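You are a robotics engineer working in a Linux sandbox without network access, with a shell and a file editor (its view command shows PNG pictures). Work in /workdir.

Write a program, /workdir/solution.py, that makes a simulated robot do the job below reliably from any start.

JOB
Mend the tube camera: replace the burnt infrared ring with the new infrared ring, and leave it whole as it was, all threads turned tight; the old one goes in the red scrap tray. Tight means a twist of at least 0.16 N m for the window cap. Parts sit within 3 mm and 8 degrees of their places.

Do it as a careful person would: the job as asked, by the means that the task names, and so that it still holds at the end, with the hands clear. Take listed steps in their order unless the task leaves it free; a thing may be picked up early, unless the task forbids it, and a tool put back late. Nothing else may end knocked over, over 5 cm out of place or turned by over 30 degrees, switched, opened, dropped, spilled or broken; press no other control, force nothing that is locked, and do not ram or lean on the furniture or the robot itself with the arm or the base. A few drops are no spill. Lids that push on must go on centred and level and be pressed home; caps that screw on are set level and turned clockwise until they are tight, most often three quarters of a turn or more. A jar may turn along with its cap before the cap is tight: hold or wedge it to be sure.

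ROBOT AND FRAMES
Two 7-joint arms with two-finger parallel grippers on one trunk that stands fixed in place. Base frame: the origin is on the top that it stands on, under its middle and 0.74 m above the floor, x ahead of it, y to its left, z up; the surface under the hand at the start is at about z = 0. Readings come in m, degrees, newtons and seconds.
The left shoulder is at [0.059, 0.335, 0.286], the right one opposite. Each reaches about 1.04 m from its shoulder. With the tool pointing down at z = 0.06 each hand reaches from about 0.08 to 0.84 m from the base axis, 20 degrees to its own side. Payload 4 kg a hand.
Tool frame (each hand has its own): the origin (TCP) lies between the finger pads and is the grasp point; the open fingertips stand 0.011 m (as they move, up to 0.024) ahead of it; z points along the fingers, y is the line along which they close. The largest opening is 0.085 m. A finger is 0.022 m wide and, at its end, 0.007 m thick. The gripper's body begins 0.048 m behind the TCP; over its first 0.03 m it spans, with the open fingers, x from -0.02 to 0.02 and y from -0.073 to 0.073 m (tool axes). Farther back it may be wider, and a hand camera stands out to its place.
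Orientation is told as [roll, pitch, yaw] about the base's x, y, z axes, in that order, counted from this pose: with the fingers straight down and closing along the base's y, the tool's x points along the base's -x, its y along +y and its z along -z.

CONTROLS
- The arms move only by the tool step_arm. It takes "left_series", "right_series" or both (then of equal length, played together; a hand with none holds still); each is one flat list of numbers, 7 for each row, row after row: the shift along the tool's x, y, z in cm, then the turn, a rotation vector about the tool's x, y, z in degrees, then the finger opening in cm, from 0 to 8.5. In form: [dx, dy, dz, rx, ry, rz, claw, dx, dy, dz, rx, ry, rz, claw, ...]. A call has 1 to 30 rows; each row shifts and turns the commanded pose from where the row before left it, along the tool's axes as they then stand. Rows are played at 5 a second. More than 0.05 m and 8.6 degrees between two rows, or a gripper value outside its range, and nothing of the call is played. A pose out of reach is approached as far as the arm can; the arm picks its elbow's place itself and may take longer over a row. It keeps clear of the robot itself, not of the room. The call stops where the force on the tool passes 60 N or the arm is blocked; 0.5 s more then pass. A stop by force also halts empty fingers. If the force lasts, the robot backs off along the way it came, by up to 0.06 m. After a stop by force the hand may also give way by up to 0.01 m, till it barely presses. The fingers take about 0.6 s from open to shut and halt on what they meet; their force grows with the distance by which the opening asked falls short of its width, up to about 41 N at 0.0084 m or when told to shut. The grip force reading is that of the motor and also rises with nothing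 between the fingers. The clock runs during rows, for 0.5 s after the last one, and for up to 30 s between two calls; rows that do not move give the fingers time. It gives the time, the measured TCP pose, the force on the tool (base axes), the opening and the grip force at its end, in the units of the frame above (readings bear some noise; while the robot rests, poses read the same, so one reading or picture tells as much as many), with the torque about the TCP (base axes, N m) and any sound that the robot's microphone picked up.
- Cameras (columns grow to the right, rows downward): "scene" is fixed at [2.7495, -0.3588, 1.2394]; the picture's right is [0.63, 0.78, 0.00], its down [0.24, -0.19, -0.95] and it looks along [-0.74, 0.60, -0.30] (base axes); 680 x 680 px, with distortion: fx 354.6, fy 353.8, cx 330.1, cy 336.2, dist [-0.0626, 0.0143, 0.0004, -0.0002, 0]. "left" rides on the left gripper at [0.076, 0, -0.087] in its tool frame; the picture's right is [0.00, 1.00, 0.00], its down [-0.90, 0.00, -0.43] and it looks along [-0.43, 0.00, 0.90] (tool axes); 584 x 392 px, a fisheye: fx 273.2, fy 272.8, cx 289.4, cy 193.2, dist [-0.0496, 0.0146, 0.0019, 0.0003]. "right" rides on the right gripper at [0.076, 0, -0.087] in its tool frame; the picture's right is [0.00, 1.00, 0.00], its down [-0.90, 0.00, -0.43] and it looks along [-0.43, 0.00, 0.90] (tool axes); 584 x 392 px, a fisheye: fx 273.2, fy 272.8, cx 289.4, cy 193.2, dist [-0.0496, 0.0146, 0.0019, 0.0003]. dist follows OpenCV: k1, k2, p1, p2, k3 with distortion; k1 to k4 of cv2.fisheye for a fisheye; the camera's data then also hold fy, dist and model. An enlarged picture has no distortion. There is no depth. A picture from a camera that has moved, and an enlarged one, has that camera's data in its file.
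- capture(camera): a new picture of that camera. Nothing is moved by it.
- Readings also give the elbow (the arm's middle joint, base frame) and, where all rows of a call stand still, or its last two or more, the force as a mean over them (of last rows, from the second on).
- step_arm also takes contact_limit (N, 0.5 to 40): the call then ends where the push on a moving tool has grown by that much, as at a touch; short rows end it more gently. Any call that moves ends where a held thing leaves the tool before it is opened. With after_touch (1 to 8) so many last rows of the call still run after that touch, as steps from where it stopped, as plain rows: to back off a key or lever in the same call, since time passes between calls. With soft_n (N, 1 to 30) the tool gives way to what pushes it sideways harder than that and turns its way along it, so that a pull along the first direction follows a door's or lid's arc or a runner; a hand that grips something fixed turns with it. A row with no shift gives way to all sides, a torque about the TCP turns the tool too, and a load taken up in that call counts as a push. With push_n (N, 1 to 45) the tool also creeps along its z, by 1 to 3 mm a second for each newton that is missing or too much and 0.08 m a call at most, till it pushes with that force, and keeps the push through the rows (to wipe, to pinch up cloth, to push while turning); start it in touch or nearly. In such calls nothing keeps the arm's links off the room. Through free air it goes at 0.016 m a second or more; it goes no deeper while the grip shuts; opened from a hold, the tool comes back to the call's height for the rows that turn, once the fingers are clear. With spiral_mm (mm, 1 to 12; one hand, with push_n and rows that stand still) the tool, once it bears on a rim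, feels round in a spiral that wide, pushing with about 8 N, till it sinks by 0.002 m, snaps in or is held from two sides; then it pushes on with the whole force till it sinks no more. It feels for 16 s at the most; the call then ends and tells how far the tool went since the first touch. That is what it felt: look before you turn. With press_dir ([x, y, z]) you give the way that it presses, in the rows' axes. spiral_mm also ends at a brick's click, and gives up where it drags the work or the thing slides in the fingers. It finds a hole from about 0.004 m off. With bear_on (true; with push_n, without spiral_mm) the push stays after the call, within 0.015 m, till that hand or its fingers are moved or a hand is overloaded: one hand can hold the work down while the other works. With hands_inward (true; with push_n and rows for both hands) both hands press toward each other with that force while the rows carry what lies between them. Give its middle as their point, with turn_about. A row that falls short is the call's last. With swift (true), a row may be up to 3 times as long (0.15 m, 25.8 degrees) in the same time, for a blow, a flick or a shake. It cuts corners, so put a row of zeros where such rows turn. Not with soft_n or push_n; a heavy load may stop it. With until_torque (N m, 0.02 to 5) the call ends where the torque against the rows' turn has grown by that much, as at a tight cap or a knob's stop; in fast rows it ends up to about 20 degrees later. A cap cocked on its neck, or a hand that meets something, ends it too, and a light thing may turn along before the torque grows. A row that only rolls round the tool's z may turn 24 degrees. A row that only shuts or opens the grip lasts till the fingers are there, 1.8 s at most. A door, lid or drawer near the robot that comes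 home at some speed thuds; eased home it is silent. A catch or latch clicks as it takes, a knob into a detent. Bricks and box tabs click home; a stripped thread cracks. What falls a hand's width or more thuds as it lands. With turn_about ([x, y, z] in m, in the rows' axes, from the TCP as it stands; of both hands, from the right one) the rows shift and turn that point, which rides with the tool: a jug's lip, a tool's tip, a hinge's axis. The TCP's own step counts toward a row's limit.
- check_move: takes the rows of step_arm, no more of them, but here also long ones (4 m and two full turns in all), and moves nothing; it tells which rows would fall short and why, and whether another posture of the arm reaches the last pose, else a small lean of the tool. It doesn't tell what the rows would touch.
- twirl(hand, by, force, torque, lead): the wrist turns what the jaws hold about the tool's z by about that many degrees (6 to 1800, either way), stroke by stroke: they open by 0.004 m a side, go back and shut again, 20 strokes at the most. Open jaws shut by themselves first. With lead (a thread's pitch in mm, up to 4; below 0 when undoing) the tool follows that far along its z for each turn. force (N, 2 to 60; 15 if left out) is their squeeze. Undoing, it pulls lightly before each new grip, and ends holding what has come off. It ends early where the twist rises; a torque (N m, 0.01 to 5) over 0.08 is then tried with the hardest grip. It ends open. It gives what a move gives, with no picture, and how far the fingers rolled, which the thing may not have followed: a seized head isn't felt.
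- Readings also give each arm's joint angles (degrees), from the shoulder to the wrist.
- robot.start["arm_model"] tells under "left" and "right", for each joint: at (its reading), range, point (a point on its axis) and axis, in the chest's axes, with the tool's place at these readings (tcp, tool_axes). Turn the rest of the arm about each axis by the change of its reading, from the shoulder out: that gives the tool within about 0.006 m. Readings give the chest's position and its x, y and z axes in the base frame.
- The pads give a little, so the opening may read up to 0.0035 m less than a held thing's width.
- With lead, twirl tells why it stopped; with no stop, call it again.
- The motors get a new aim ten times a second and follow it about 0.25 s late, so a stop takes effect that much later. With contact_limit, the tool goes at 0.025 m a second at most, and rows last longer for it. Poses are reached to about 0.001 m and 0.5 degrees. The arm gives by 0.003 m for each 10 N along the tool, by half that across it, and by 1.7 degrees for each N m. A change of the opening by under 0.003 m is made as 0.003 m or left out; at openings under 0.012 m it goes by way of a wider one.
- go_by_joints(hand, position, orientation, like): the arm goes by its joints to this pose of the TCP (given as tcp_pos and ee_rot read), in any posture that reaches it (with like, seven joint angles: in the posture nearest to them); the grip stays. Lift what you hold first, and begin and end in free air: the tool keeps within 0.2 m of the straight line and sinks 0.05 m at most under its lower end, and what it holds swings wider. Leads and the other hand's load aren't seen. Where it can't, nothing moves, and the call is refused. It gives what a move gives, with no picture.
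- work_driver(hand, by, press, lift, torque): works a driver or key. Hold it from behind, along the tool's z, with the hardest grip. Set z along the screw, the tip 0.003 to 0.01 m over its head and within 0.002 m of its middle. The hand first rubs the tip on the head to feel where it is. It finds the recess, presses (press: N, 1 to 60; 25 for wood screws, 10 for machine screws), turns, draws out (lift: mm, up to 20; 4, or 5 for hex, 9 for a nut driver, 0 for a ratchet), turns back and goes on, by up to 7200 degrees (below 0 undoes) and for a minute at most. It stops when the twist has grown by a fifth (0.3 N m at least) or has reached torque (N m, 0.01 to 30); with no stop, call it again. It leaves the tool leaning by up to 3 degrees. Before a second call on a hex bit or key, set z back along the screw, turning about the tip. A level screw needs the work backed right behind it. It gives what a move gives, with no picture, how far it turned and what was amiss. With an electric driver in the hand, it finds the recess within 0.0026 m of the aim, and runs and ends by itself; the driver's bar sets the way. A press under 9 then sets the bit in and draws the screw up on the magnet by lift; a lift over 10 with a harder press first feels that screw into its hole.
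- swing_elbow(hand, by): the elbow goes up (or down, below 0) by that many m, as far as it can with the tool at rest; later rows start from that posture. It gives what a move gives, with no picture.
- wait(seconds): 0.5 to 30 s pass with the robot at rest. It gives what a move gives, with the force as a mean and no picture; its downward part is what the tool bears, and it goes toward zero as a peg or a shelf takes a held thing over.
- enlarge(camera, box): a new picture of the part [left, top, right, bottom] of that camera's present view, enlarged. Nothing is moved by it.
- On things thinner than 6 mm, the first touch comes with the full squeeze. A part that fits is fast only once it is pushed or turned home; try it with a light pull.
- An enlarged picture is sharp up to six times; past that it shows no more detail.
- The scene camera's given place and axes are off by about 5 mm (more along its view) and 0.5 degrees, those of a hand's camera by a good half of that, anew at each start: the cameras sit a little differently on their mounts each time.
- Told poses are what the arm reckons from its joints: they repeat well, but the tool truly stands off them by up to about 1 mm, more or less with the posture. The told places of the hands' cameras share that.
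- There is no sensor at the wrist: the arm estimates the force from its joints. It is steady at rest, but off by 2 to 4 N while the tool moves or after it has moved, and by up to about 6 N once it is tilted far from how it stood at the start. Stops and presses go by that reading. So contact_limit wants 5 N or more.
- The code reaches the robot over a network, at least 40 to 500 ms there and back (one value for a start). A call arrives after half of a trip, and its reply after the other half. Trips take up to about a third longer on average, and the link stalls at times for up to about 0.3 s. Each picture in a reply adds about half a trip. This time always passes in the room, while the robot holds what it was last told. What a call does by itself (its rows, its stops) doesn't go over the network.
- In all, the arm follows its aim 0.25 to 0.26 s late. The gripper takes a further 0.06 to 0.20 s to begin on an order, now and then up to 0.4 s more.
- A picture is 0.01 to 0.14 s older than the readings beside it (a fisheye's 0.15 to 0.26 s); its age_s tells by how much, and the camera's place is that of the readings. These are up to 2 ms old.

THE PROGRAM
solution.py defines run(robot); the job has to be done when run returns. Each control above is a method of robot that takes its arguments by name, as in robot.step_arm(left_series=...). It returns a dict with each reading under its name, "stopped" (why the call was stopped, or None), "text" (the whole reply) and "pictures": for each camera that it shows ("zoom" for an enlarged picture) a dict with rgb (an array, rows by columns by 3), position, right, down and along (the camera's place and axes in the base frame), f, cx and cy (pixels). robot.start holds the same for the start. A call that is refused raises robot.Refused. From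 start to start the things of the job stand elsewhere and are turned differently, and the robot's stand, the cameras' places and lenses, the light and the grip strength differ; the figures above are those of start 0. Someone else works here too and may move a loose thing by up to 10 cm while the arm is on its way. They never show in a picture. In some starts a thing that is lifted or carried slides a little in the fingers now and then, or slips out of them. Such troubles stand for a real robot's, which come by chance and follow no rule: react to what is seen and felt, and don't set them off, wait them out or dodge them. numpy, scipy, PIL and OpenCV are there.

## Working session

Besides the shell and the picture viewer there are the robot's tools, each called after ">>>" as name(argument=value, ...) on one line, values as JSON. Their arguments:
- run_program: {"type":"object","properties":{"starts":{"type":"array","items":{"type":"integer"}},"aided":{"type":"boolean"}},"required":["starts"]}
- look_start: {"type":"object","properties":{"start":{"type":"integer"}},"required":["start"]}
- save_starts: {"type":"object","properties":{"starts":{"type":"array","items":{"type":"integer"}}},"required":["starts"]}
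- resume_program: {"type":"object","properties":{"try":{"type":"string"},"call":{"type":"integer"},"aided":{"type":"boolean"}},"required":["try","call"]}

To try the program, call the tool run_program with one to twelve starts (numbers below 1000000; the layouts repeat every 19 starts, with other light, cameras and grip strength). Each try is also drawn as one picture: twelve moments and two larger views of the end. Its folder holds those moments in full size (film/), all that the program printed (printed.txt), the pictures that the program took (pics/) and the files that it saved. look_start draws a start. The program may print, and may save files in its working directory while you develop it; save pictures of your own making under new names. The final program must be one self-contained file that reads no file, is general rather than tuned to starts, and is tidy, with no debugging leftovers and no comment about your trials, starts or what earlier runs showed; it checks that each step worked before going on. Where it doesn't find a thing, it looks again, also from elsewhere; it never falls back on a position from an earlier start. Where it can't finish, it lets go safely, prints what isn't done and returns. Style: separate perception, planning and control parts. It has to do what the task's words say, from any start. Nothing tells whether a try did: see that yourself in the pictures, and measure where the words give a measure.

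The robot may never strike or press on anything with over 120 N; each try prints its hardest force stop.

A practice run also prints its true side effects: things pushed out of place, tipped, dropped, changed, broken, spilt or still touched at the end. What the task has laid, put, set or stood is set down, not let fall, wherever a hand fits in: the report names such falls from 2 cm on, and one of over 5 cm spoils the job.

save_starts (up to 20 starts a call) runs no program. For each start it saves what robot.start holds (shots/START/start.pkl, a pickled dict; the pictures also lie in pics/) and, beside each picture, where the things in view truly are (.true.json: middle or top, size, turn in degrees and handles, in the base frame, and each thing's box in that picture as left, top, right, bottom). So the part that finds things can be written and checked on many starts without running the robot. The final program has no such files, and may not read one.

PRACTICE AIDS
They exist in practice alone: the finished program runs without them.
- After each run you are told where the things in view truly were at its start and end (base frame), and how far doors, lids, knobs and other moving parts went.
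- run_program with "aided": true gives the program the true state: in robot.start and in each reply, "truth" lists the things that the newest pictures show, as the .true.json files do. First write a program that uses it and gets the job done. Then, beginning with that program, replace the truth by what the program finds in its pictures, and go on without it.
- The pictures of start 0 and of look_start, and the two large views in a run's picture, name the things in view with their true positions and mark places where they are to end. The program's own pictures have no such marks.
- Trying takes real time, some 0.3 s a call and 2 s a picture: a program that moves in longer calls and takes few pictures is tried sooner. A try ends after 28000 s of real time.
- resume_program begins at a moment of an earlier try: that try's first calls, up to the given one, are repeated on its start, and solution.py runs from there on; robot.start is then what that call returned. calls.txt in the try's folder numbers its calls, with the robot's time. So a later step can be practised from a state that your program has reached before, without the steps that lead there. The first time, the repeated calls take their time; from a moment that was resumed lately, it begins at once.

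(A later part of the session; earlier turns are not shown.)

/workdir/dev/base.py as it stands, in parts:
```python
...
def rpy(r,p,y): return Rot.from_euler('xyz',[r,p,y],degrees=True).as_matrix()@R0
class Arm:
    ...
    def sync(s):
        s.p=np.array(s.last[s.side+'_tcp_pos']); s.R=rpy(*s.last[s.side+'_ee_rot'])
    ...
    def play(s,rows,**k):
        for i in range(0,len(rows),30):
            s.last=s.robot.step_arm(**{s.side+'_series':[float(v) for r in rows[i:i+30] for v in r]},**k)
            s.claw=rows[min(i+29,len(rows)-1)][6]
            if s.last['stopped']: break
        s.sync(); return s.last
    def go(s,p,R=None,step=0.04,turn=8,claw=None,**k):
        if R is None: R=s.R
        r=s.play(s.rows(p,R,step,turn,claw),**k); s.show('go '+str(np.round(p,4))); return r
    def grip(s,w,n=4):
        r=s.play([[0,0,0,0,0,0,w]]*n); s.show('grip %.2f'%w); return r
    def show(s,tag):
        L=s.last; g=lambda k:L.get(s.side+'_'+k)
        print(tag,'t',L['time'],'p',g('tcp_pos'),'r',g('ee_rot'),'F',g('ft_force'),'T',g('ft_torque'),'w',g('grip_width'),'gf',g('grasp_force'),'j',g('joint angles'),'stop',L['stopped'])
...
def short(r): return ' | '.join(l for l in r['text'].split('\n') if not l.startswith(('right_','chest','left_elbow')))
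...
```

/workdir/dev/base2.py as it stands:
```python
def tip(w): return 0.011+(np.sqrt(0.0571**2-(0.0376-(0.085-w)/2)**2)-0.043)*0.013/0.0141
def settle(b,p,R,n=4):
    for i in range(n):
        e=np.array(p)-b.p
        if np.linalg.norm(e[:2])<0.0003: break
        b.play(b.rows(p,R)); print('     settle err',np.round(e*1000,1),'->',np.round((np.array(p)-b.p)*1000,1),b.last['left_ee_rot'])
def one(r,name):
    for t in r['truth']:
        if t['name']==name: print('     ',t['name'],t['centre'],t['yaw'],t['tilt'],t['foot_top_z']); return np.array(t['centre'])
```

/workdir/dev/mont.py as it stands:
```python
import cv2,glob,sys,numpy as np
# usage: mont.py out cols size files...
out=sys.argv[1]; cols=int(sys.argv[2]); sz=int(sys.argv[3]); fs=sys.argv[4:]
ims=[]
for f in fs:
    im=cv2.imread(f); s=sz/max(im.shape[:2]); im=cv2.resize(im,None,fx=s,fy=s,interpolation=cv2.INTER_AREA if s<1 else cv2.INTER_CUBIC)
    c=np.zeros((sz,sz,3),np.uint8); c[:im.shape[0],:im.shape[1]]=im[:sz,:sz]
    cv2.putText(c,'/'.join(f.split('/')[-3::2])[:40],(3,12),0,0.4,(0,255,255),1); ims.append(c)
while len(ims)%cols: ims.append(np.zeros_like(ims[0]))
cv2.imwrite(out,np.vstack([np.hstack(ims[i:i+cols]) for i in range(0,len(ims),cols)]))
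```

View /tmp/a.png

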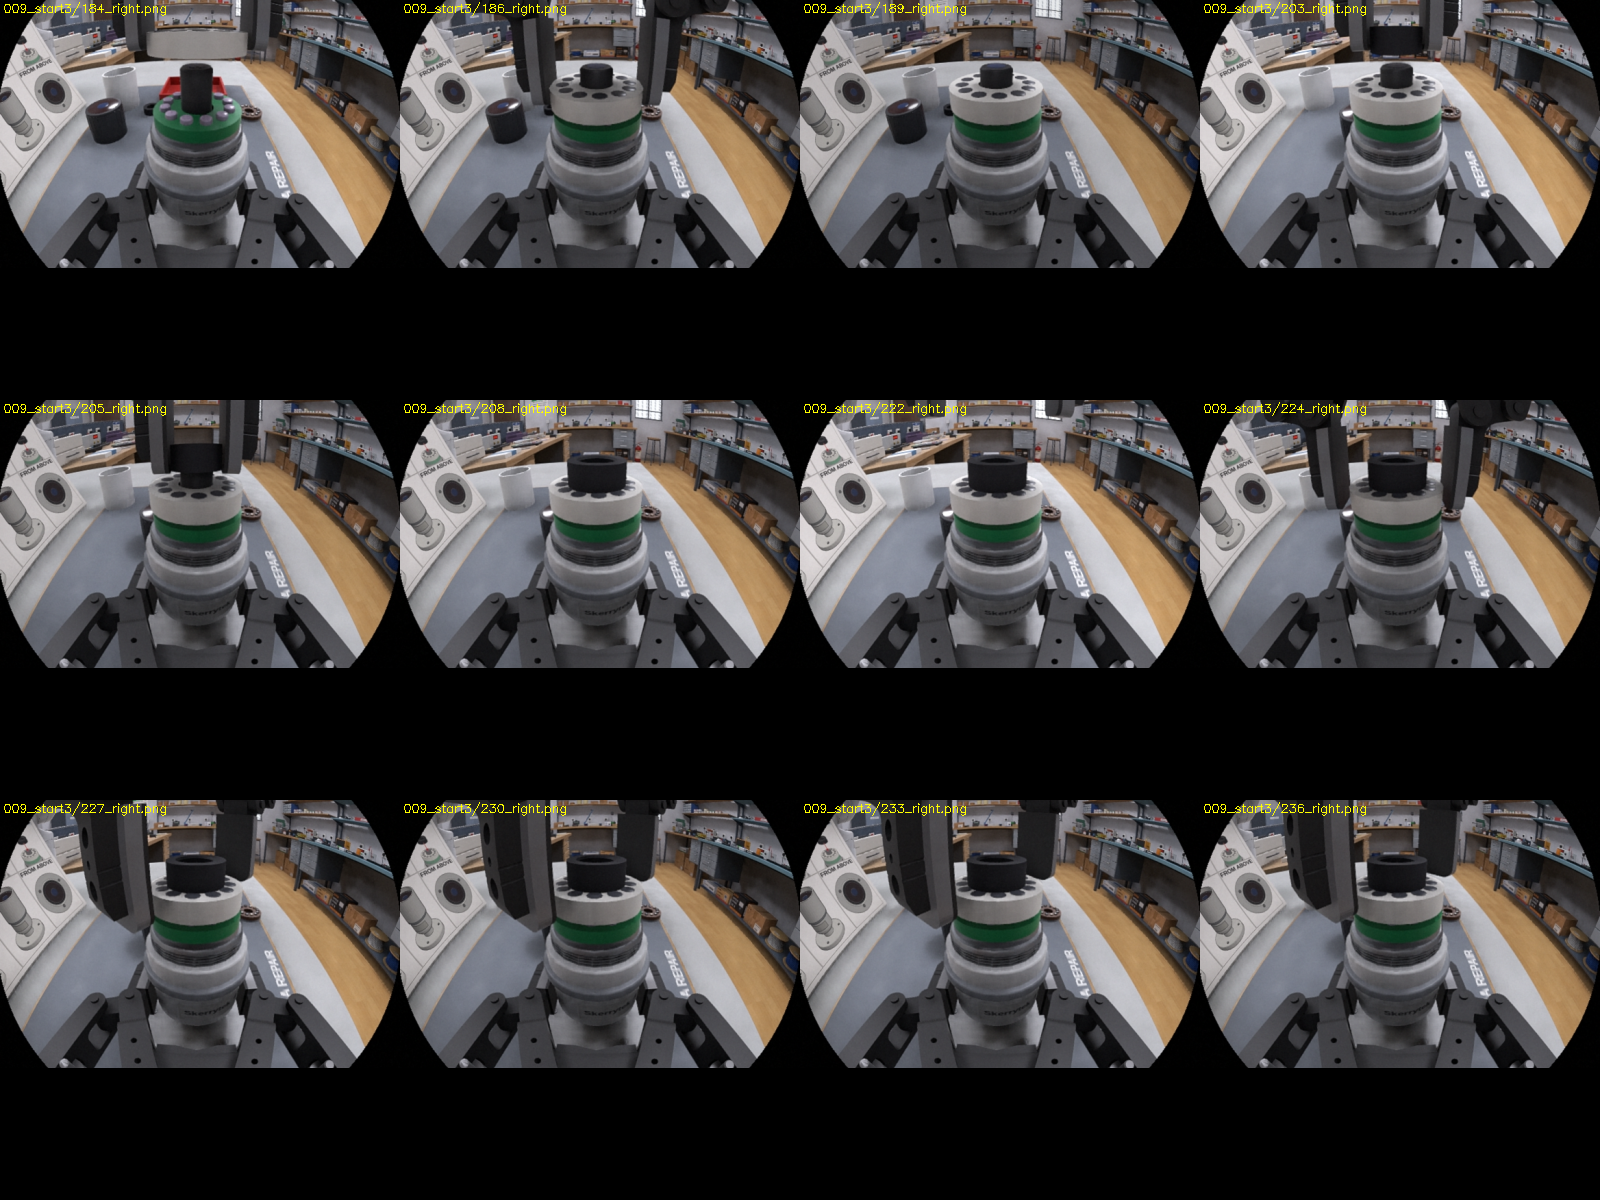

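```bash
cd /workdir; d=runs/009_start3; grep -n -E "^go \[0.48 " $d/printed.txt | sed -e 's/ j \[.*\] stop/ stop/; s/ T \[[^]]*\]//' | cut -c1-400; sed -n 160,185p $d/calls.txt | tr '\n' ';'; ls $d/film
```

```text
40:go [0.48 0.13 0.18] t 282.9 p [0.4802, 0.1295, 0.1809] r [-0.3, -0.2, 90.0] F [-0.7, 0.3, 1.6] w 0.0368 gf 0.0 stop None
41:go [0.48   0.13   0.0445] t 284.3 p [0.483, 0.129, 0.0505] r [0.4, 0.2, 90.1] F [2.4, -2.9, 13.2] w 0.0368 gf 0.1 stop None
46:go [0.48   0.13   0.0345] t 289.4 p [0.481, 0.1302, 0.0345] r [0.1, -0.2, 90.2] F [-0.3, 0.5, -0.4] w 0.0368 gf 0.1 stop None
48:go [0.48   0.13   0.1654] t 292.6 p [0.4792, 0.1297, 0.1665] r [-0.1, -0.3, 89.7] F [0.9, 0.5, -0.2] w 0.0218 gf 5.1 stop None
160 279.4 s step_arm;161 280.4 s step_arm;162 280.5 s capture;163 282.9 s step_arm;164 284.3 s step_arm;165 285.1 s step_arm;166 286.2 s step_arm;167 287.8 s step_arm;168 288.6 s step_arm;169 289.4 s step_arm;170 291.0 s step_arm;171 292.6 s step_arm;172 294.3 s step_arm;173 295.1 s step_arm;174 295.9 s step_arm;175 296.0 s capture;176 298.0 s step_arm;177 298.1 s capture;178 299.8 s step_arm;179 300.6 s step_arm;180 300.7 s capture;181 302.4 s step_arm;182 303.8 s step_arm;183 304.6 s step_arm;184 305.5 s step_arm;185 306.3 s step_arm;00_142s.png
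01_159s.png
02_168s.png
03_188s.png
04_210s.png
05_232s.png
06_246s.png
07_273s.png
08_304s.png
09_443s.png
10_502s.png
11_563s.png
```

```bash
cd /workdir; cat dev/base.py dev/base2.py > solution.py; cat >> solution.py <<'EOF'
def run(robot):
    a=Arm(robot,'right'); b=Arm(robot,'left'); a.claw=0; b.claw=3.7
    D=rpy(0,0,90)
    r=robot.capture(camera='right'); c=one(r,'tube camera'); spot=list(one(r,'window cap')[:2])
    name,w,zt,seat='window cap',0.052,0.028,0.0935
    b.go(spot+[0.18],D,claw=w*100+1.6); b.go(spot+[zt+tip(w)+0.03],D); b.go(spot+[zt+tip(w)],D,contact_limit=8); b.grip(w*100-0.5)
    off=b.p[2]-0.009
    b.go(spot+[0.14+off],D); b.go([c[0],c[1],0.14+off],D); b.go([c[0],c[1],0.131+off],D); settle(b,[c[0],c[1],0.131+off],D)
    one(robot.capture(camera='right'),name); robot.enlarge(camera='left',box=[190,130,390,330])
    b.go([c[0],c[1],seat-0.008+off],D,step=0.003,contact_limit=6); print('   foot at',b.p[2]-off)
    one(robot.capture(camera='right'),name)
    for k in range(4):
        r=robot.twirl(hand='left',by=1500,force=20,lead=1.5,torque=0.25); print(short(r)); b.last=r; b.sync()
        one(robot.capture(camera='right'),name)
        if r['stopped']: break
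EOF
```

```text
(no output)
```

>>> resume_program(try="009_start3", call=180, aided=true)

```text
start 3: the program ran to its end; ended at 417 s after 20 calls; force stops 1, the hardest at 69 N; side effects: tube base is still touched; picture: runs/010_start3/film.png
truly, at the start (base frame, m): tube camera middle [0.552, -0.047, 0.067], turned 38.0 degrees; new infrared ring middle [0.536, 0.107, 0.015], turned 73.0 degrees; window cap middle [0.552, -0.047, 0.111], turned 38.0 degrees; sun shade middle [0.552, -0.047, 0.111], turned 38.0 degrees; red scrap tray top [0.545, 0.198, 0.013], turned 90.0 degrees; red scrap tray middle [0.545, 0.198, 0.02], turned 90.0 degrees; tube camera leaflet middle [0.218, -0.019, 0.133], turned 90.0 degrees; grey job board middle [0.515, -0.03, 0.005], turned 90.0 degrees
truly, at the end (base frame, m): tube camera middle [0.553, -0.051, 0.067], turned 34.0 degrees; new infrared ring middle [0.553, -0.051, 0.103], turned 73.0 degrees; lamp diffuser middle [0.552, -0.051, 0.113], turned 34.0 degrees; window cap middle [0.553, -0.051, 0.111], turned -60.0 degrees; sun shade middle [0.407, 0.17, 0.041], turned 28.0 degrees; burnt infrared ring middle [0.631, 0.12, 0.015], turned 35.0 degrees; red scrap tray top [0.545, 0.199, 0.013], turned 89.0 degrees; grey job board middle [0.515, -0.03, 0.005], turned 90.0 degrees; red scrap tray middle [0.545, 0.199, 0.02], turned 89.0 degrees; tube camera leaflet middle [0.218, -0.019, 0.133], turned 90.0 degrees
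 [0.5139, 0.0534, 0.0483] r [0.2, 0.0, 90.1] F [-0.9, 0.0, -1.2] T [0.0, -0.19, 0.13] w 0.0515 gf 23.9 j [20.5, 48.4, -18.4, 86.7, 18.3, 48.1, 44.5] stop None
go [0.514  0.053  0.1793] t 308.6 p [0.5134, 0.0535, 0.1793] r [0.0, 0.2, 90.0] F [-2.5, -0.5, 0.5] T [0.17, -0.4, -0.02] w 0.0515 gf 23.9 j [18.7, 38.2, -21.8, 79.2, 14.5, 65.3, 47.6] stop None
go [ 0.553  -0.051   0.1793] t 309.9 p [0.5533, -0.0514, 0.1783] r [-0.2, -0.2, 90.0] F [-0.9, -0.6, 0.3] T [0.12, 0.02, -0.16] w 0.0515 gf 23.5 j [29.9, 50.7, -19.9, 54.0, 16.0, 77.6, 43.8] stop None
go [ 0.553  -0.051   0.1703] t 310.7 p [0.5526, -0.0506, 0.1707] r [0.1, 0.1, 90.0] F [0.1, -1.6, -1.9] T [0.32, 0.13, 0.02] w 0.0515 gf 23.2 j [29.4, 51.0, -20.1, 55.0, 15.7, 76.4, 43.9] stop None
     settle err [ 0.4 -0.4 -0.4] -> [-0.7  0.7 -0.5] [0.1, 0.2, 90.0]
     settle err [-0.7  0.7 -0.5] -> [ 0.6 -0.1  0.1] [-0.3, -0.2, 90.0]
     settle err [ 0.6 -0.1  0.1] -> [-0.3 -1.1  0.3] [0.1, 0.2, 90.0]
     settle err [-0.3 -1.1  0.3] -> [-0.5  1.3  0.4] [0.0, -0.6, 90.0]
      window cap [0.554, -0.052, 0.152] -59.0 1 [0.13, 0.174]
go [ 0.553  -0.051   0.1248] t 318.3 p [0.5523, -0.0507, 0.1328] r [0.1, 0.2, 90.0] F [-0.8, -0.8, 1.4] T [0.09, -0.07, 0.1] w 0.0512 gf 22.8 j [29.2, 52.7, -19.6, 58.5, 16.2, 71.1, 43.2] stop stopped in row 16 (left hand): the force on the tool changed by as much as was asked; the commanded pose now lies on the row's line, as far along as the tool got
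   foot at 0.0935
      window cap [0.553, -0.051, 0.115] -59.0 0 [0.094, 0.137]
time: 380.0 | left_tcp_pos: [0.552, -0.0512, 0.1302] | left_ee_rot: [0.8, -0.1, -40.2] | left_ft_force: [-0.4, -1.4, 0.0] | left_mean force: [-0.44, -1.45, 0.01] | left_ft_torque: [0.25, -0.2, -0.01] | left_grip_width: 0.0643 | left_grasp_force: 0.0 | left_joint angles: [21.4, 57.6, -42.5, 58.4, 37.0, 75.7, 162.1] | stops so far: 1, the hardest at 69 N | fingers rolled: 850.0 | strokes: 6
      window cap [0.553, -0.051, 0.112] 172.0 0 [0.09, 0.133]
time: 416.9 | left_tcp_pos: [0.552, -0.0513, 0.1298] | left_ee_rot: [-0.8, 0.0, 147.5] | left_ft_force: [0.9, 0.6, 1.0] | left_mean force: [0.69, 0.74, 1.02] | left_ft_torque: [-0.02, 0.11, -0.04] | left_grip_width: 0.0646 | left_grasp_force: 0.1 | left_joint angles: [37.2, 51.4, -1.9, 59.0, 2.5, 69.7, -6.7] | stops so far: 1, the hardest at 69 N | fingers rolled: 219.0 | strokes: 4 | stopped: the twist at the wrist rose to the torque asked for
      window cap [0.553, -0.051, 0.111] -60.0 0 [0.089, 0.132]
```

```bash
cd /workdir; d=$(ls -d runs/* | tail -1); sed -e 's/ j \[.*\] stop/ stop/; s/ T \[[^]]*\]//' $d/printed.txt | grep -v -E "^go.*None" | cut -c1-620 ; tail -1 $d/calls.txt; python3 dev/mont.py /tmp/a.png 3 400 $(ls $d/pics/*.png| sort | tail -6)
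```

```text
      tube camera [0.553, -0.051, 0.067] 35.0 0 [0.009, 0.125]
      window cap [0.514, 0.053, 0.031] -59.0 0 [0.009, 0.052]
grip 4.70 t 307.1 p [0.5139, 0.0534, 0.0483] r [0.2, 0.0, 90.1] F [-0.9, 0.0, -1.2] w 0.0515 gf 23.9 stop None
     settle err [ 0.4 -0.4 -0.4] -> [-0.7  0.7 -0.5] [0.1, 0.2, 90.0]
     settle err [-0.7  0.7 -0.5] -> [ 0.6 -0.1  0.1] [-0.3, -0.2, 90.0]
     settle err [ 0.6 -0.1  0.1] -> [-0.3 -1.1  0.3] [0.1, 0.2, 90.0]
     settle err [-0.3 -1.1  0.3] -> [-0.5  1.3  0.4] [0.0, -0.6, 90.0]
      window cap [0.554, -0.052, 0.152] -59.0 1 [0.13, 0.174]
go [ 0.553  -0.051   0.1248] t 318.3 p [0.5523, -0.0507, 0.1328] r [0.1, 0.2, 90.0] F [-0.8, -0.8, 1.4] w 0.0512 gf 22.8 stop stopped in row 16 (left hand): the force on the tool changed by as much as was asked; the commanded pose now lies on the row's line, as far along as the tool got
   foot at 0.0935
      window cap [0.553, -0.051, 0.115] -59.0 0 [0.094, 0.137]
time: 380.0 | left_tcp_pos: [0.552, -0.0512, 0.1302] | left_ee_rot: [0.8, -0.1, -40.2] | left_ft_force: [-0.4, -1.4, 0.0] | left_mean force: [-0.44, -1.45, 0.01] | left_ft_torque: [0.25, -0.2, -0.01] | left_grip_width: 0.0643 | left_grasp_force: 0.0 | left_joint angles: [21.4, 57.6, -42.5, 58.4, 37.0, 75.7, 162.1] | stops so far: 1, the hardest at 69 N | fingers rolled: 850.0 | strokes: 6
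      window cap [0.553, -0.051, 0.112] 172.0 0 [0.09, 0.133]
time: 416.9 | left_tcp_pos: [0.552, -0.0513, 0.1298] | left_ee_rot: [-0.8, 0.0, 147.5] | left_ft_force: [0.9, 0.6, 1.0] | left_mean force: [0.69, 0.74, 1.02] | left_ft_torque: [-0.02, 0.11, -0.04] | left_grip_width: 0.0646 | left_grasp_force: 0.1 | left_joint angles: [37.2, 51.4, -1.9, 59.0, 2.5, 69.7, -6.7] | stops so far: 1, the hardest at 69 N | fingers rolled: 219.0 | strokes: 4 | stopped: the twist at the wrist rose to the torque asked for
      window cap [0.553, -0.051, 0.111] -60.0 0 [0.089, 0.132]
200 417.0 s capture
```

View /tmp/a.png

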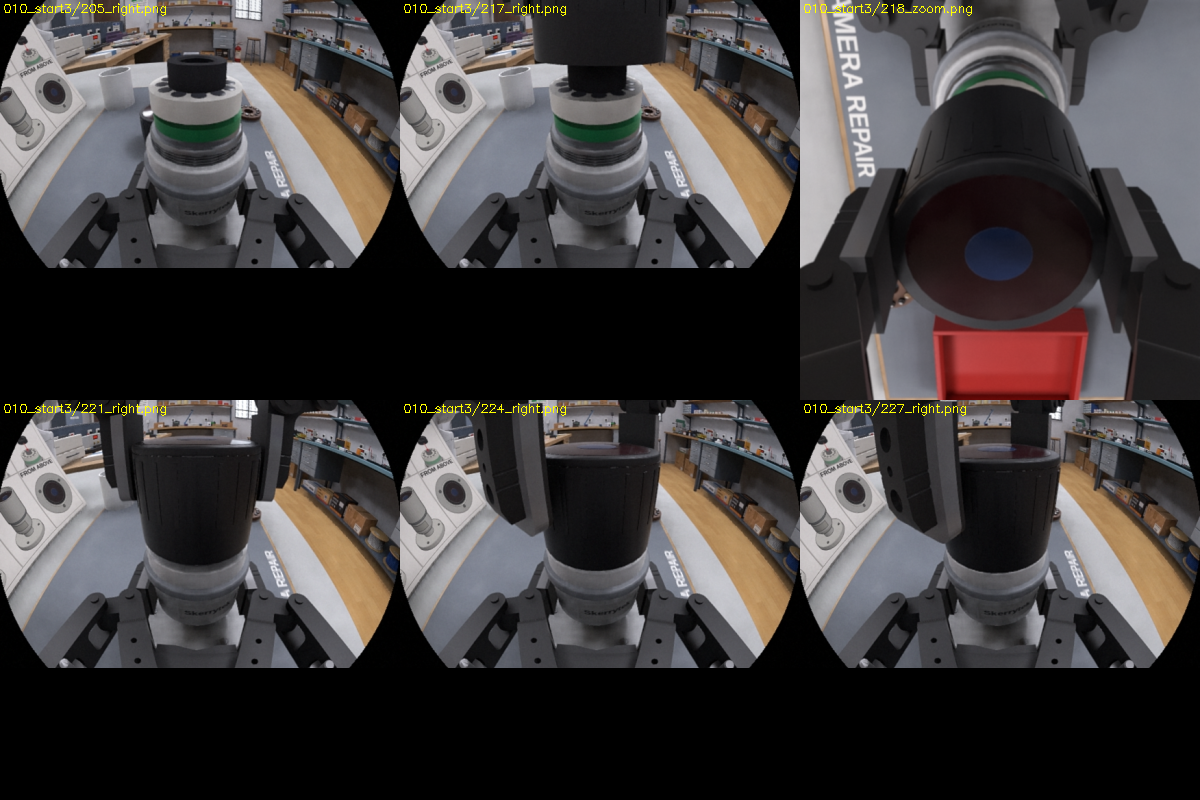

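```bash
cd /workdir; cat dev/base.py dev/base2.py > solution.py; cat >> solution.py <<'EOF'
def run(robot):
    a=Arm(robot,'right'); b=Arm(robot,'left'); a.claw=0; b.claw=6.4
    r=robot.capture(camera='right'); c=one(r,'tube camera'); spot=list(one(r,'sun shade')[:2])
    b.grip(0,5)
    for i in range(4):
        b.play([[0,0,0,0,0,1.0,0]]); b.show('turn 1'); print(b.last['right_ft_torque'])
        if abs(b.last['left_ft_torque'][2])>0.4: break
    one(robot.capture(camera='right'),'window cap')
    b.grip(7.5)
    D=rpy(0,0,90)
    b.go([c[0],c[1],0.19]); 
    name,w,zt='sun shade',0.059,0.052
    b.go(spot+[0.19],D,claw=7.6); b.go(spot+[zt+tip(w)+0.035],D); b.go(spot+[zt+tip(w)],D,contact_limit=8); b.grip(0)
    off=b.p[2]-0.009
    b.go(spot+[0.145+off],D); b.go([c[0],c[1],0.145+off],D); b.go([c[0],c[1],0.137+off],D)
    one(robot.capture(camera='right'),name); robot.enlarge(camera='left',box=[180,130,400,350])
    b.go([c[0],c[1],0.07+off],D,step=0.003,contact_limit=6); print('   foot at',b.p[2]-off)
    one(robot.capture(camera='right'),name)
    for i in range(12):
        b.play([[0,0,0.1,0,0,0,0]]); print('   foot',round(b.p[2]-off,4),b.last['left_ft_force'],b.last['right_ft_force'],[l for l in b.last['text'].split('\n') if 'sound' in l or 'click' in l or 'hear' in l])
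        if b.last['left_ft_force'][2]>40: break
    one(robot.capture(camera='right'),name)
    for i in range(12):
        b.play([[0,0,-0.2,0,0,0,0]]); print('   foot',round(b.p[2]-off,4),b.last['left_ft_force'],b.last['right_ft_force'])
        if b.last['left_ft_force'][2]<-8: break
    one(robot.capture(camera='right'),name)
    b.play([[0,0,0.3,0,0,0,0]]); b.grip(7.6); b.go([c[0],c[1],0.2],D)
    cmd=np.array([c[0],c[1],0.2]); rng=np.random.default_rng(0)
    for s in (20,5,1,0.4):
        for i in range(5):
            d=rng.normal(size=3); d*=s/1000/np.linalg.norm(d); cmd=cmd+d
            b.play([list(D.T@d*100)+[0,0,0,7.6]]); e1=b.p-cmd
            r=robot.wait(seconds=1.5); e2=np.array(r['left_tcp_pos'])-cmd
            print(s,np.round(d*1000,1),np.round(e1*1000,1),np.round(e2*1000,1),r['left_ee_rot'])
EOF
```

```text
(no output)
```

>>> resume_program(try="010_start3", call=200, aided=true)

```text
start 3: the program ran to its end; ended at 524 s after 87 calls; force stops 0; side effects: tube base is still touched; picture: runs/011_start3/film.png
truly, at the start (base frame, m): tube camera middle [0.552, -0.047, 0.067], turned 38.0 degrees; new infrared ring middle [0.536, 0.107, 0.015], turned 73.0 degrees; window cap middle [0.552, -0.047, 0.111], turned 38.0 degrees; sun shade middle [0.552, -0.047, 0.111], turned 38.0 degrees; red scrap tray top [0.545, 0.198, 0.013], turned 90.0 degrees; red scrap tray middle [0.545, 0.198, 0.02], turned 90.0 degrees; tube camera leaflet middle [0.218, -0.019, 0.133], turned 90.0 degrees; grey job board middle [0.515, -0.03, 0.005], turned 90.0 degrees
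truly, at the end (base frame, m): tube camera middle [0.553, -0.052, 0.067], turned 34.0 degrees; new infrared ring middle [0.553, -0.051, 0.103], turned 72.0 degrees; lamp diffuser middle [0.552, -0.051, 0.113], turned 34.0 degrees; lens collar middle [0.553, -0.052, 0.123], turned 41.0 degrees; window cap middle [0.553, -0.052, 0.111], turned -60.0 degrees; sun shade middle [0.553, -0.052, 0.112], turned 30.0 degrees; burnt infrared ring middle [0.631, 0.121, 0.015], turned 35.0 degrees; red scrap tray top [0.545, 0.2, 0.013], turned 89.0 degrees; grey job board middle [0.515, -0.029, 0.005], turned 90.0 degrees; red scrap tray middle [0.545, 0.2, 0.02], turned 89.0 degrees; tube camera leaflet middle [0.218, -0.019, 0.133], turned 90.0 degrees
]
   foot 0.0797 [-3.7, 0.6, 15.3] [0.0, -1.5, -2.1]
   foot 0.0798 [-3.1, -0.2, 12.4] [-1.5, 0.0, -1.6]
   foot 0.0798 [-2.1, -0.5, 9.6] [-0.6, -0.9, -1.6]
   foot 0.0799 [-1.3, -1.0, 6.8] [0.1, -0.4, -1.8]
   foot 0.0801 [-0.8, -1.6, 4.0] [0.0, -0.7, -0.4]
   foot 0.0802 [-0.1, -0.8, 1.2] [0.0, -0.7, -0.2]
   foot 0.0818 [-0.6, -1.8, -0.1] [0.3, -0.2, 0.7]
   foot 0.0843 [-0.1, -0.2, -0.1] [0.3, -0.4, 0.5]
   foot 0.0867 [-0.3, 0.4, 0.1] [0.3, -0.4, 0.4]
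   foot 0.0884 [0.2, 0.6, -0.9] [0.4, -0.5, 0.3]
   foot 0.0905 [0.0, 0.6, -0.9] [0.5, -0.4, 0.3]
   foot 0.0923 [0.1, 0.7, -0.8] [0.5, -0.4, 0.2]
      sun shade [0.553, -0.05, 0.124] 28.0 0 [0.092, 0.157]
grip 7.60 t 463.6 p [0.5533, -0.0508, 0.1509] r [0.1, -0.4, 90.4] F [-0.2, 0.1, -0.7] T [0.0, -0.04, 0.01] w 0.0765 gf 0.1 j [31.0, 51.7, -16.3, 56.3, 13.5, 73.9, 44.5] stop None
go [ 0.553 -0.051  0.2  ] t 464.7 p [0.5524, -0.0512, 0.2005] r [-0.2, -0.1, 89.8] F [-0.4, -0.1, 0.9] T [0.04, -0.06, -0.04] w 0.0765 gf 0.1 j [31.1, 49.3, -16.8, 51.9, 13.0, 80.2, 45.7] stop None
20 [ 3.8 -4.  19.2] [-0.9 -0.   1.1] [-1.   0.2  0.7] [-0.2, -0.1, 89.8]
20 [  3.2 -16.4  11. ] [-1.1 -0.1 -0.1] [-1.1  0.   0.3] [-0.2, -0.1, 89.8]
20 [14.8 10.8 -8. ] [-0.9  0.3  0.9] [-1.1  0.4  0.8] [-0.2, -0.1, 89.8]
20 [-17.9  -8.8   0.6] [-0.3  0.2  0.3] [-0.6  0.1  0.2] [-0.2, -0.1, 89.8]
20 [-17.6  -1.7  -9.4] [-1.2  0.2  0.4] [-0.9  0.1  0.6] [-0.2, -0.1, 89.8]
5 [-3.8 -2.8 -1.6] [-0.7 -0.2  0.4] [-0.5 -0.1  0.5] [-0.2, -0.1, 89.9]
5 [ 1.8  4.6 -0.6] [-0.7 -0.5  1. ] [-0.6 -0.4  0.3] [-0.2, -0.1, 89.8]
5 [ 4.4 -2.1  1.1] [-0.5 -0.5  0.8] [-0.5 -0.3  0.6] [-0.2, -0.1, 89.8]
5 [ 3.8  0.4 -3.2] [-0.8 -0.1  0.2] [-0.8 -0.1  0.4] [-0.2, -0.1, 89.8]
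5 [-4.4 -2.2  1. ] [-0.1 -0.3  0.8] [ 0.  -0.1  0.4] [-0.2, -0.1, 89.8]
1 [-1.  -0.2 -0.2] [-0.5 -0.3  0.5] [-0.4 -0.2  0.3] [-0.2, -0.1, 89.8]
1 [0.8 0.3 0.5] [-0.3  0.2  0.7] [-0.4  0.1  0.6] [-0.2, -0.1, 89.8]
1 [-0.6 -0.1  0.8] [-0.6 -0.4 -0.5] [-0.5 -0.3 -0.4] [-0.2, -0.1, 89.8]
1 [ 0.6 -0.5  0.6] [-1.3 -0.   0.6] [-1.3 -0.   0.5] [-0.2, -0.1, 89.8]
1 [0.9 0.5 0.2] [-0.4  0.1  0. ] [-0.4 -0.   0.3] [-0.2, -0.1, 89.8]
0.4 [-0.1  0.2  0.3] [-0.4 -0.4  0. ] [-0.4 -0.4  0. ] [-0.2, -0.1, 89.8]
0.4 [0.3 0.2 0.1] [-0.7 -0.6 -0. ] [-0.7 -0.6 -0. ] [-0.2, -0.1, 89.8]
0.4 [-0.4 -0.   0.2] [-0.4 -0.6 -0.2] [-0.4 -0.6 -0.2] [-0.2, -0.1, 89.8]
0.4 [-0.4  0.1  0.1] [-0.7  0.3  0.9] [-0.8  0.3  0.7] [-0.2, -0.1, 89.8]
0.4 [ 0.2 -0.3 -0.2] [-1.   0.6  0.9] [-1.   0.6  0.9] [-0.2, -0.1, 89.8]
```

```bash
cd /workdir; d=$(ls -d runs/* | tail -1); sed -e 's/ j \[.*\] stop/ stop/' $d/printed.txt | grep -v -E "^go.*None" | cut -c1-200 ; tail -1 $d/calls.txt; python3 dev/mont.py /tmp/a.png 3 400 $(ls $d/pics/*.png| sort | tail -6)
```

```text
      tube camera [0.553, -0.051, 0.067] 34.0 0 [0.009, 0.125]
      sun shade [0.407, 0.17, 0.041] 28.0 0 [0.009, 0.073]
grip 0.00 t 419.2 p [0.5521, -0.051, 0.13] r [-0.8, -0.1, 147.5] F [-0.5, 1.5, 0.9] T [-0.13, 0.08, -0.01] w 0.0518 gf 40.6 stop None
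turn 1 t 420.1 p [0.5526, -0.051, 0.13] r [-0.8, -0.2, 146.9] F [-2.4, 4.1, 1.9] T [-0.37, -0.04, 0.34] w 0.0518 gf 40.6 stop None
[0.48, 0.19, 0.26]
turn 1 t 420.9 p [0.5528, -0.0509, 0.13] r [-0.8, 0.0, 146.3] F [-0.4, 0.0, 0.7] T [0.11, -0.01, 0.5] w 0.0515 gf 40.6 stop None
[-0.17, -0.23, 0.01]
      window cap [0.553, -0.051, 0.111] -61.0 0 [0.089, 0.132]
grip 7.50 t 422.9 p [0.5528, -0.051, 0.1299] r [-1.2, 0.1, 145.3] F [-1.0, -0.1, 0.5] T [0.12, -0.07, -0.11] w 0.0755 gf 0.1 stop None
grip 0.00 t 431.1 p [0.4067, 0.17, 0.0714] r [-0.1, -0.2, 89.9] F [0.0, -0.8, 0.2] T [0.22, 0.07, 0.03] w 0.0589 gf 40.5 stop None
      sun shade [0.553, -0.05, 0.17] 28.0 0 [0.137, 0.202]
go [ 0.553  -0.051   0.1324] t 440.9 p [0.5531, -0.0516, 0.1425] r [-0.2, -0.2, 90.4] F [-0.1, -0.5, -0.2] T [-0.01, 0.04, -0.05] w 0.0589 gf 40.4 stop stopped in row 23 (left hand): the force on the 
   foot at 0.08009999999999998
      sun shade [0.553, -0.051, 0.112] 28.0 0 [0.08, 0.144]
   foot 0.0801 [0.7, -1.5, 2.4] [0.9, 0.2, 0.0] []
   foot 0.08 [-0.1, -0.5, 3.3] [1.5, 0.2, -1.1] []
   foot 0.08 [0.4, -0.9, 4.9] [1.3, 0.3, -1.0] []
   foot 0.0799 [-1.3, -0.1, 7.1] [1.4, 0.3, -0.3] []
   foot 0.0799 [-1.2, -0.5, 7.7] [0.3, 0.7, -0.3] []
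   foot 0.0799 [-1.4, 0.1, 9.4] [0.3, -1.7, -0.6] []
   foot 0.0798 [-2.3, -0.5, 10.9] [0.2, -0.6, -1.2] []
   foot 0.0798 [-2.2, 0.4, 12.2] [0.5, -1.0, -1.2] []
   foot 0.0798 [-3.0, 0.1, 13.5] [-1.5, -0.2, -0.8] []
   foot 0.0797 [-3.7, 0.4, 15.2] [0.8, -0.7, -1.9] []
   foot 0.0797 [-3.8, 0.6, 16.2] [-1.0, 0.7, -1.7] []
   foot 0.0797 [-3.7, 0.5, 16.2] [-2.0, -0.9, -1.1] []
      sun shade [0.553, -0.052, 0.112] 28.0 0 [0.08, 0.144]
   foot 0.0797 [-3.7, 0.6, 15.3] [0.0, -1.5, -2.1]
   foot 0.0798 [-3.1, -0.2, 12.4] [-1.5, 0.0, -1.6]
   foot 0.0798 [-2.1, -0.5, 9.6] [-0.6, -0.9, -1.6]
   foot 0.0799 [-1.3, -1.0, 6.8] [0.1, -0.4, -1.8]
   foot 0.0801 [-0.8, -1.6, 4.0] [0.0, -0.7, -0.4]
   foot 0.0802 [-0.1, -0.8, 1.2] [0.0, -0.7, -0.2]
   foot 0.0818 [-0.6, -1.8, -0.1] [0.3, -0.2, 0.7]
   foot 0.0843 [-0.1, -0.2, -0.1] [0.3, -0.4, 0.5]
   foot 0.0867 [-0.3, 0.4, 0.1] [0.3, -0.4, 0.4]
   foot 0.0884 [0.2, 0.6, -0.9] [0.4, -0.5, 0.3]
   foot 0.0905 [0.0, 0.6, -0.9] [0.5, -0.4, 0.3]
   foot 0.0923 [0.1, 0.7, -0.8] [0.5, -0.4, 0.2]
      sun shade [0.553, -0.05, 0.124] 28.0 0 [0.092, 0.157]
grip 7.60 t 463.6 p [0.5533, -0.0508, 0.1509] r [0.1, -0.4, 90.4] F [-0.2, 0.1, -0.7] T [0.0, -0.04, 0.01] w 0.0765 gf 0.1 stop None
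20 [ 3.8 -4.  19.2] [-0.9 -0.   1.1] [-1.   0.2  0.7] [-0.2, -0.1, 89.8]
20 [  3.2 -16.4  11. ] [-1.1 -0.1 -0.1] [-1.1  0.   0.3] [-0.2, -0.1, 89.8]
20 [14.8 10.8 -8. ] [-0.9  0.3  0.9] [-1.1  0.4  0.8] [-0.2, -0.1, 89.8]
20 [-17.9  -8.8   0.6] [-0.3  0.2  0.3] [-0.6  0.1  0.2] [-0.2, -0.1, 89.8]
20 [-17.6  -1.7  -9.4] [-1.2  0.2  0.4] [-0.9  0.1  0.6] [-0.2, -0.1, 89.8]
5 [-3.8 -2.8 -1.6] [-0.7 -0.2  0.4] [-0.5 -0.1  0.5] [-0.2, -0.1, 89.9]
5 [ 1.8  4.6 -0.6] [-0.7 -0.5  1. ] [-0.6 -0.4  0.3] [-0.2, -0.1, 89.8]
5 [ 4.4 -2.1  1.1] [-0.5 -0.5  0.8] [-0.5 -0.3  0.6] [-0.2, -0.1, 89.8]
5 [ 3.8  0.4 -3.2] [-0.8 -0.1  0.2] [-0.8 -0.1  0.4] [-0.2, -0.1, 89.8]
5 [-4.4 -2.2  1. ] [-0.1 -0.3  0.8] [ 0.  -0.1  0.4] [-0.2, -0.1, 89.8]
1 [-1.  -0.2 -0.2] [-0.5 -0.3  0.5] [-0.4 -0.2  0.3] [-0.2, -0.1, 89.8]
1 [0.8 0.3 0.5] [-0.3  0.2  0.7] [-0.4  0.1  0.6] [-0.2, -0.1, 89.8]
1 [-0.6 -0.1  0.8] [-0.6 -0.4 -0.5] [-0.5 -0.3 -0.4] [-0.2, -0.1, 89.8]
1 [ 0.6 -0.5  0.6] [-1.3 -0.   0.6] [-1.3 -0.   0.5] [-0.2, -0.1, 89.8]
1 [0.9 0.5 0.2] [-0.4  0.1  0. ] [-0.4 -0.   0.3] [-0.2, -0.1, 89.8]
0.4 [-0.1  0.2  0.3] [-0.4 -0.4  0. ] [-0.4 -0.4  0. ] [-0.2, -0.1, 89.8]
0.4 [0.3 0.2 0.1] [-0.7 -0.6 -0. ] [-0.7 -0.6 -0. ] [-0.2, -0.1, 89.8]
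0.4 [-0.4 -0.   0.2] [-0.4 -0.6 -0.2] [-0.4 -0.6 -0.2] [-0.2, -0.1, 89.8]
0.4 [-0.4  0.1  0.1] [-0.7  0.3  0.9] [-0.8  0.3  0.7] [-0.2, -0.1, 89.8]
0.4 [ 0.2 -0.3 -0.2] [-1.   0.6  0.9] [-1.   0.6  0.9] [-0.2, -0.1, 89.8]
287 523.5 s wait
```

View /tmp/a.png

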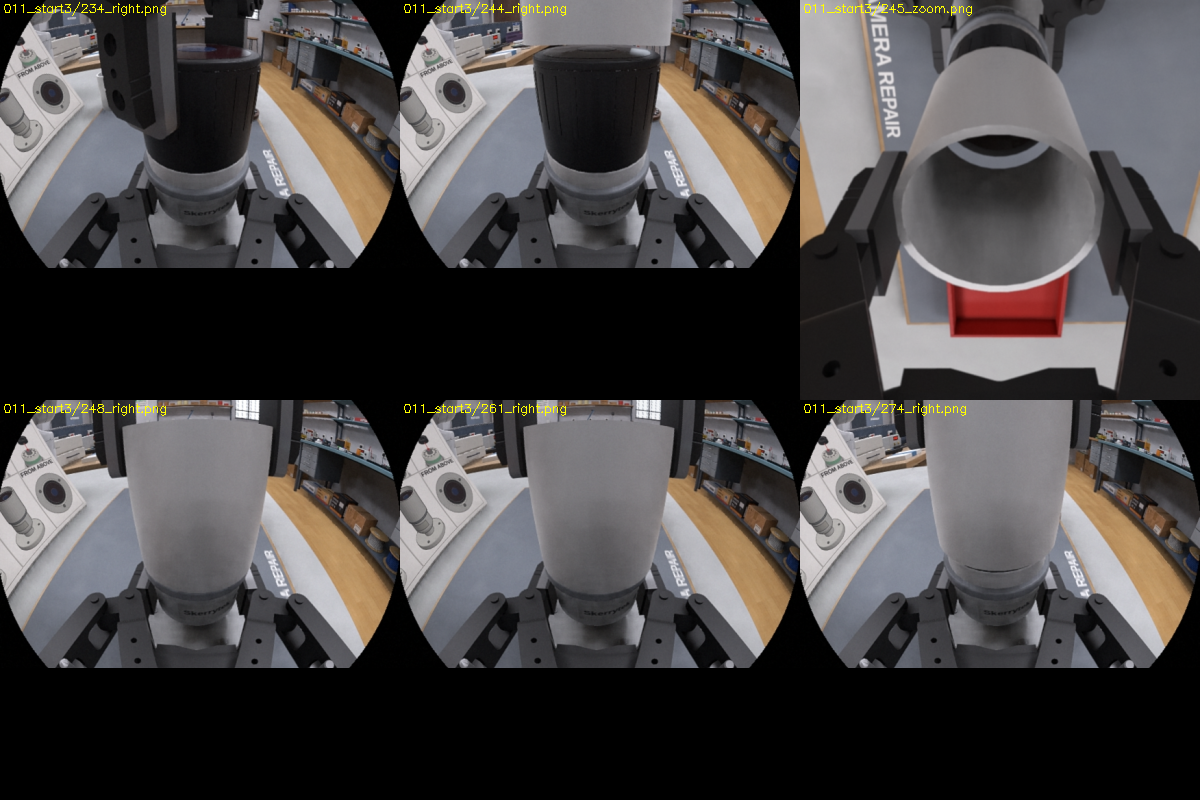

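```bash
cd /workdir; grep -E " 44[01]\.[0-9] s" runs/011_start3/calls.txt; cat dev/base.py dev/base2.py > solution.py; cat >> solution.py <<'EOF'
def run(robot):
    a=Arm(robot,'right'); b=Arm(robot,'left'); a.claw=0; b.claw=0
    off=0.0624; name='sun shade'
    for f in (25,35,45):
        b.play([[0,0,0,0,0,0,0]]*15,push_n=f); print(f,short(b.last))
        one(robot.capture(camera='right'),name)
        r=robot.wait(seconds=0.5); print('   after',r['left_tcp_pos'],r['left_ft_force'])
        for i in range(6):
            b.play([[0,0,-0.2,0,0,0,0]]); print('   foot',round(b.p[2]-off,4),b.last['left_ft_force'],b.last['right_ft_force'])
            if b.last['left_ft_force'][2]<-5: break
        one(robot.capture(camera='right'),name)
        if b.last['left_ft_force'][2]<-5: break
        b.go(b.p+[0,0,-0.02],step=0.003,contact_limit=6)
EOF
```

```text
217 440.9 s step_arm
218 441.0 s capture
```

>>> resume_program(try="011_start3", call=218, aided=true)

```text
start 3: the program ran to its end; ended at 475 s after 33 calls; force stops 0; side effects: tube base is still touched; tube shade is still touched; picture: runs/012_start3/film.png
truly, at the start (base frame, m): tube camera middle [0.552, -0.047, 0.067], turned 38.0 degrees; new infrared ring middle [0.536, 0.107, 0.015], turned 73.0 degrees; window cap middle [0.552, -0.047, 0.111], turned 38.0 degrees; sun shade middle [0.552, -0.047, 0.111], turned 38.0 degrees; red scrap tray top [0.545, 0.198, 0.013], turned 90.0 degrees; red scrap tray middle [0.545, 0.198, 0.02], turned 90.0 degrees; tube camera leaflet middle [0.218, -0.019, 0.133], turned 90.0 degrees; grey job board middle [0.515, -0.03, 0.005], turned 90.0 degrees
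truly, at the end (base frame, m): tube camera middle [0.554, -0.055, 0.067], turned 34.0 degrees; window cap middle [0.554, -0.055, 0.111], turned -59.0 degrees; sun shade middle [0.554, -0.055, 0.111], turned 34.0 degrees; burnt infrared ring middle [0.631, 0.12, 0.015], turned 35.0 degrees; red scrap tray top [0.545, 0.199, 0.013], turned 89.0 degrees; grey job board middle [0.515, -0.03, 0.005], turned 90.0 degrees; red scrap tray middle [0.545, 0.199, 0.02], turned 89.0 degrees; tube camera leaflet middle [0.218, -0.019, 0.133], turned 90.0 degrees
| left_tcp_pos: [0.553, -0.0541, 0.1313] | left_ee_rot: [-0.3, 0.3, 90.1] | left_ft_force: [-9.9, 3.0, 34.0] | left_mean force: [-7.93, 1.96, 27.3] | left_ft_torque: [0.1, 0.19, 0.05] | left_grip_width: 0.0582 | left_grasp_force: 39.3 | left_joint angles: [30.8, 52.5, -16.4, 58.6, 13.7, 70.2, 44.3] | left joints allow a turn about the tool's z of: [150.0, -250.0] | stops so far: 1, the hardest at 69 N
      sun shade [0.553, -0.053, 0.111] 32.0 0 [0.079, 0.143]
   after [0.5531, -0.0543, 0.1313] [-9.7, 2.7, 34.0]
   foot 0.0689 [-7.7, 2.1, 29.9] [2.1, 2.2, -2.8]
   foot 0.0689 [-7.3, 1.8, 28.1] [0.9, 0.3, -2.2]
   foot 0.0689 [-6.3, 1.1, 25.2] [5.0, -0.1, -2.7]
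   foot 0.0689 [-5.3, 0.1, 22.0] [2.5, 1.9, -3.0]
   foot 0.0689 [-6.1, -0.8, 20.0] [3.6, -2.3, -1.9]
   foot 0.069 [-4.2, -0.9, 16.8] [4.1, -0.8, -2.5]
      sun shade [0.554, -0.054, 0.111] 31.0 0 [0.079, 0.143]
go [ 0.5531 -0.0544  0.1114] t 463.6 p [0.5529, -0.0542, 0.1315] r [-0.4, 0.5, 90.0] F [-2.6, 0.3, 1.2] T [-0.25, -0.2, -0.12] w 0.0579 gf 39.5 j [30.7, 52.3, -16.5, 58.8, 13.7, 69.9, 44.4] stop stopped in row 3 (left hand): the force on the tool changed by as much as was asked; the commanded pose now lies on the row's line, as far along as the tool got
45 time: 467.2 | left_tcp_pos: [0.554, -0.0581, 0.1152] | left_ee_rot: [-0.5, 0.9, 90.0] | left_ft_force: [-11.5, 5.6, 42.8] | left_mean force: [-10.72, 5.82, 32.86] | left_ft_torque: [0.28, 0.6, 0.19] | left_grip_width: 0.0579 | left_grasp_force: 40.2 | left_joint angles: [30.8, 53.5, -16.4, 59.7, 13.8, 67.6, 44.1] | left joints allow a turn about the tool's z of: [150.0, -250.0] | stops so far: 1, the hardest at 69 N
      sun shade [0.554, -0.054, 0.111] 34.0 0 [0.079, 0.143]
   after [0.554, -0.0582, 0.1152] [-11.4, 5.5, 42.7]
   foot 0.0528 [-10.0, 3.6, 40.0] [7.6, -0.6, -3.1]
   foot 0.0528 [-10.8, 3.6, 38.5] [4.6, 1.3, -3.4]
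   foot 0.0528 [-8.3, 3.3, 34.3] [3.7, -0.6, -2.2]
   foot 0.0528 [-8.3, 2.3, 32.1] [8.0, -0.1, -3.0]
   foot 0.0528 [-6.7, 1.3, 28.7] [4.5, 1.6, -2.8]
   foot 0.0528 [-6.4, 0.8, 26.9] [6.0, -2.5, -1.9]
      sun shade [0.555, -0.055, 0.111] 33.0 0 [0.079, 0.143]
go [ 0.5543 -0.0588  0.0952] t 474.8 p [0.5538, -0.0584, 0.1155] r [-0.2, 0.9, 89.8] F [-3.5, -0.2, 3.0] T [0.15, -0.06, 0.01] w 0.0579 gf 39.7 j [30.7, 53.6, -16.6, 59.3, 13.7, 68.1, 44.5] stop stopped in row 3 (left hand): the force on the tool changed by as much as was asked; the commanded pose now lies on the row's line, as far along as the tool got
```

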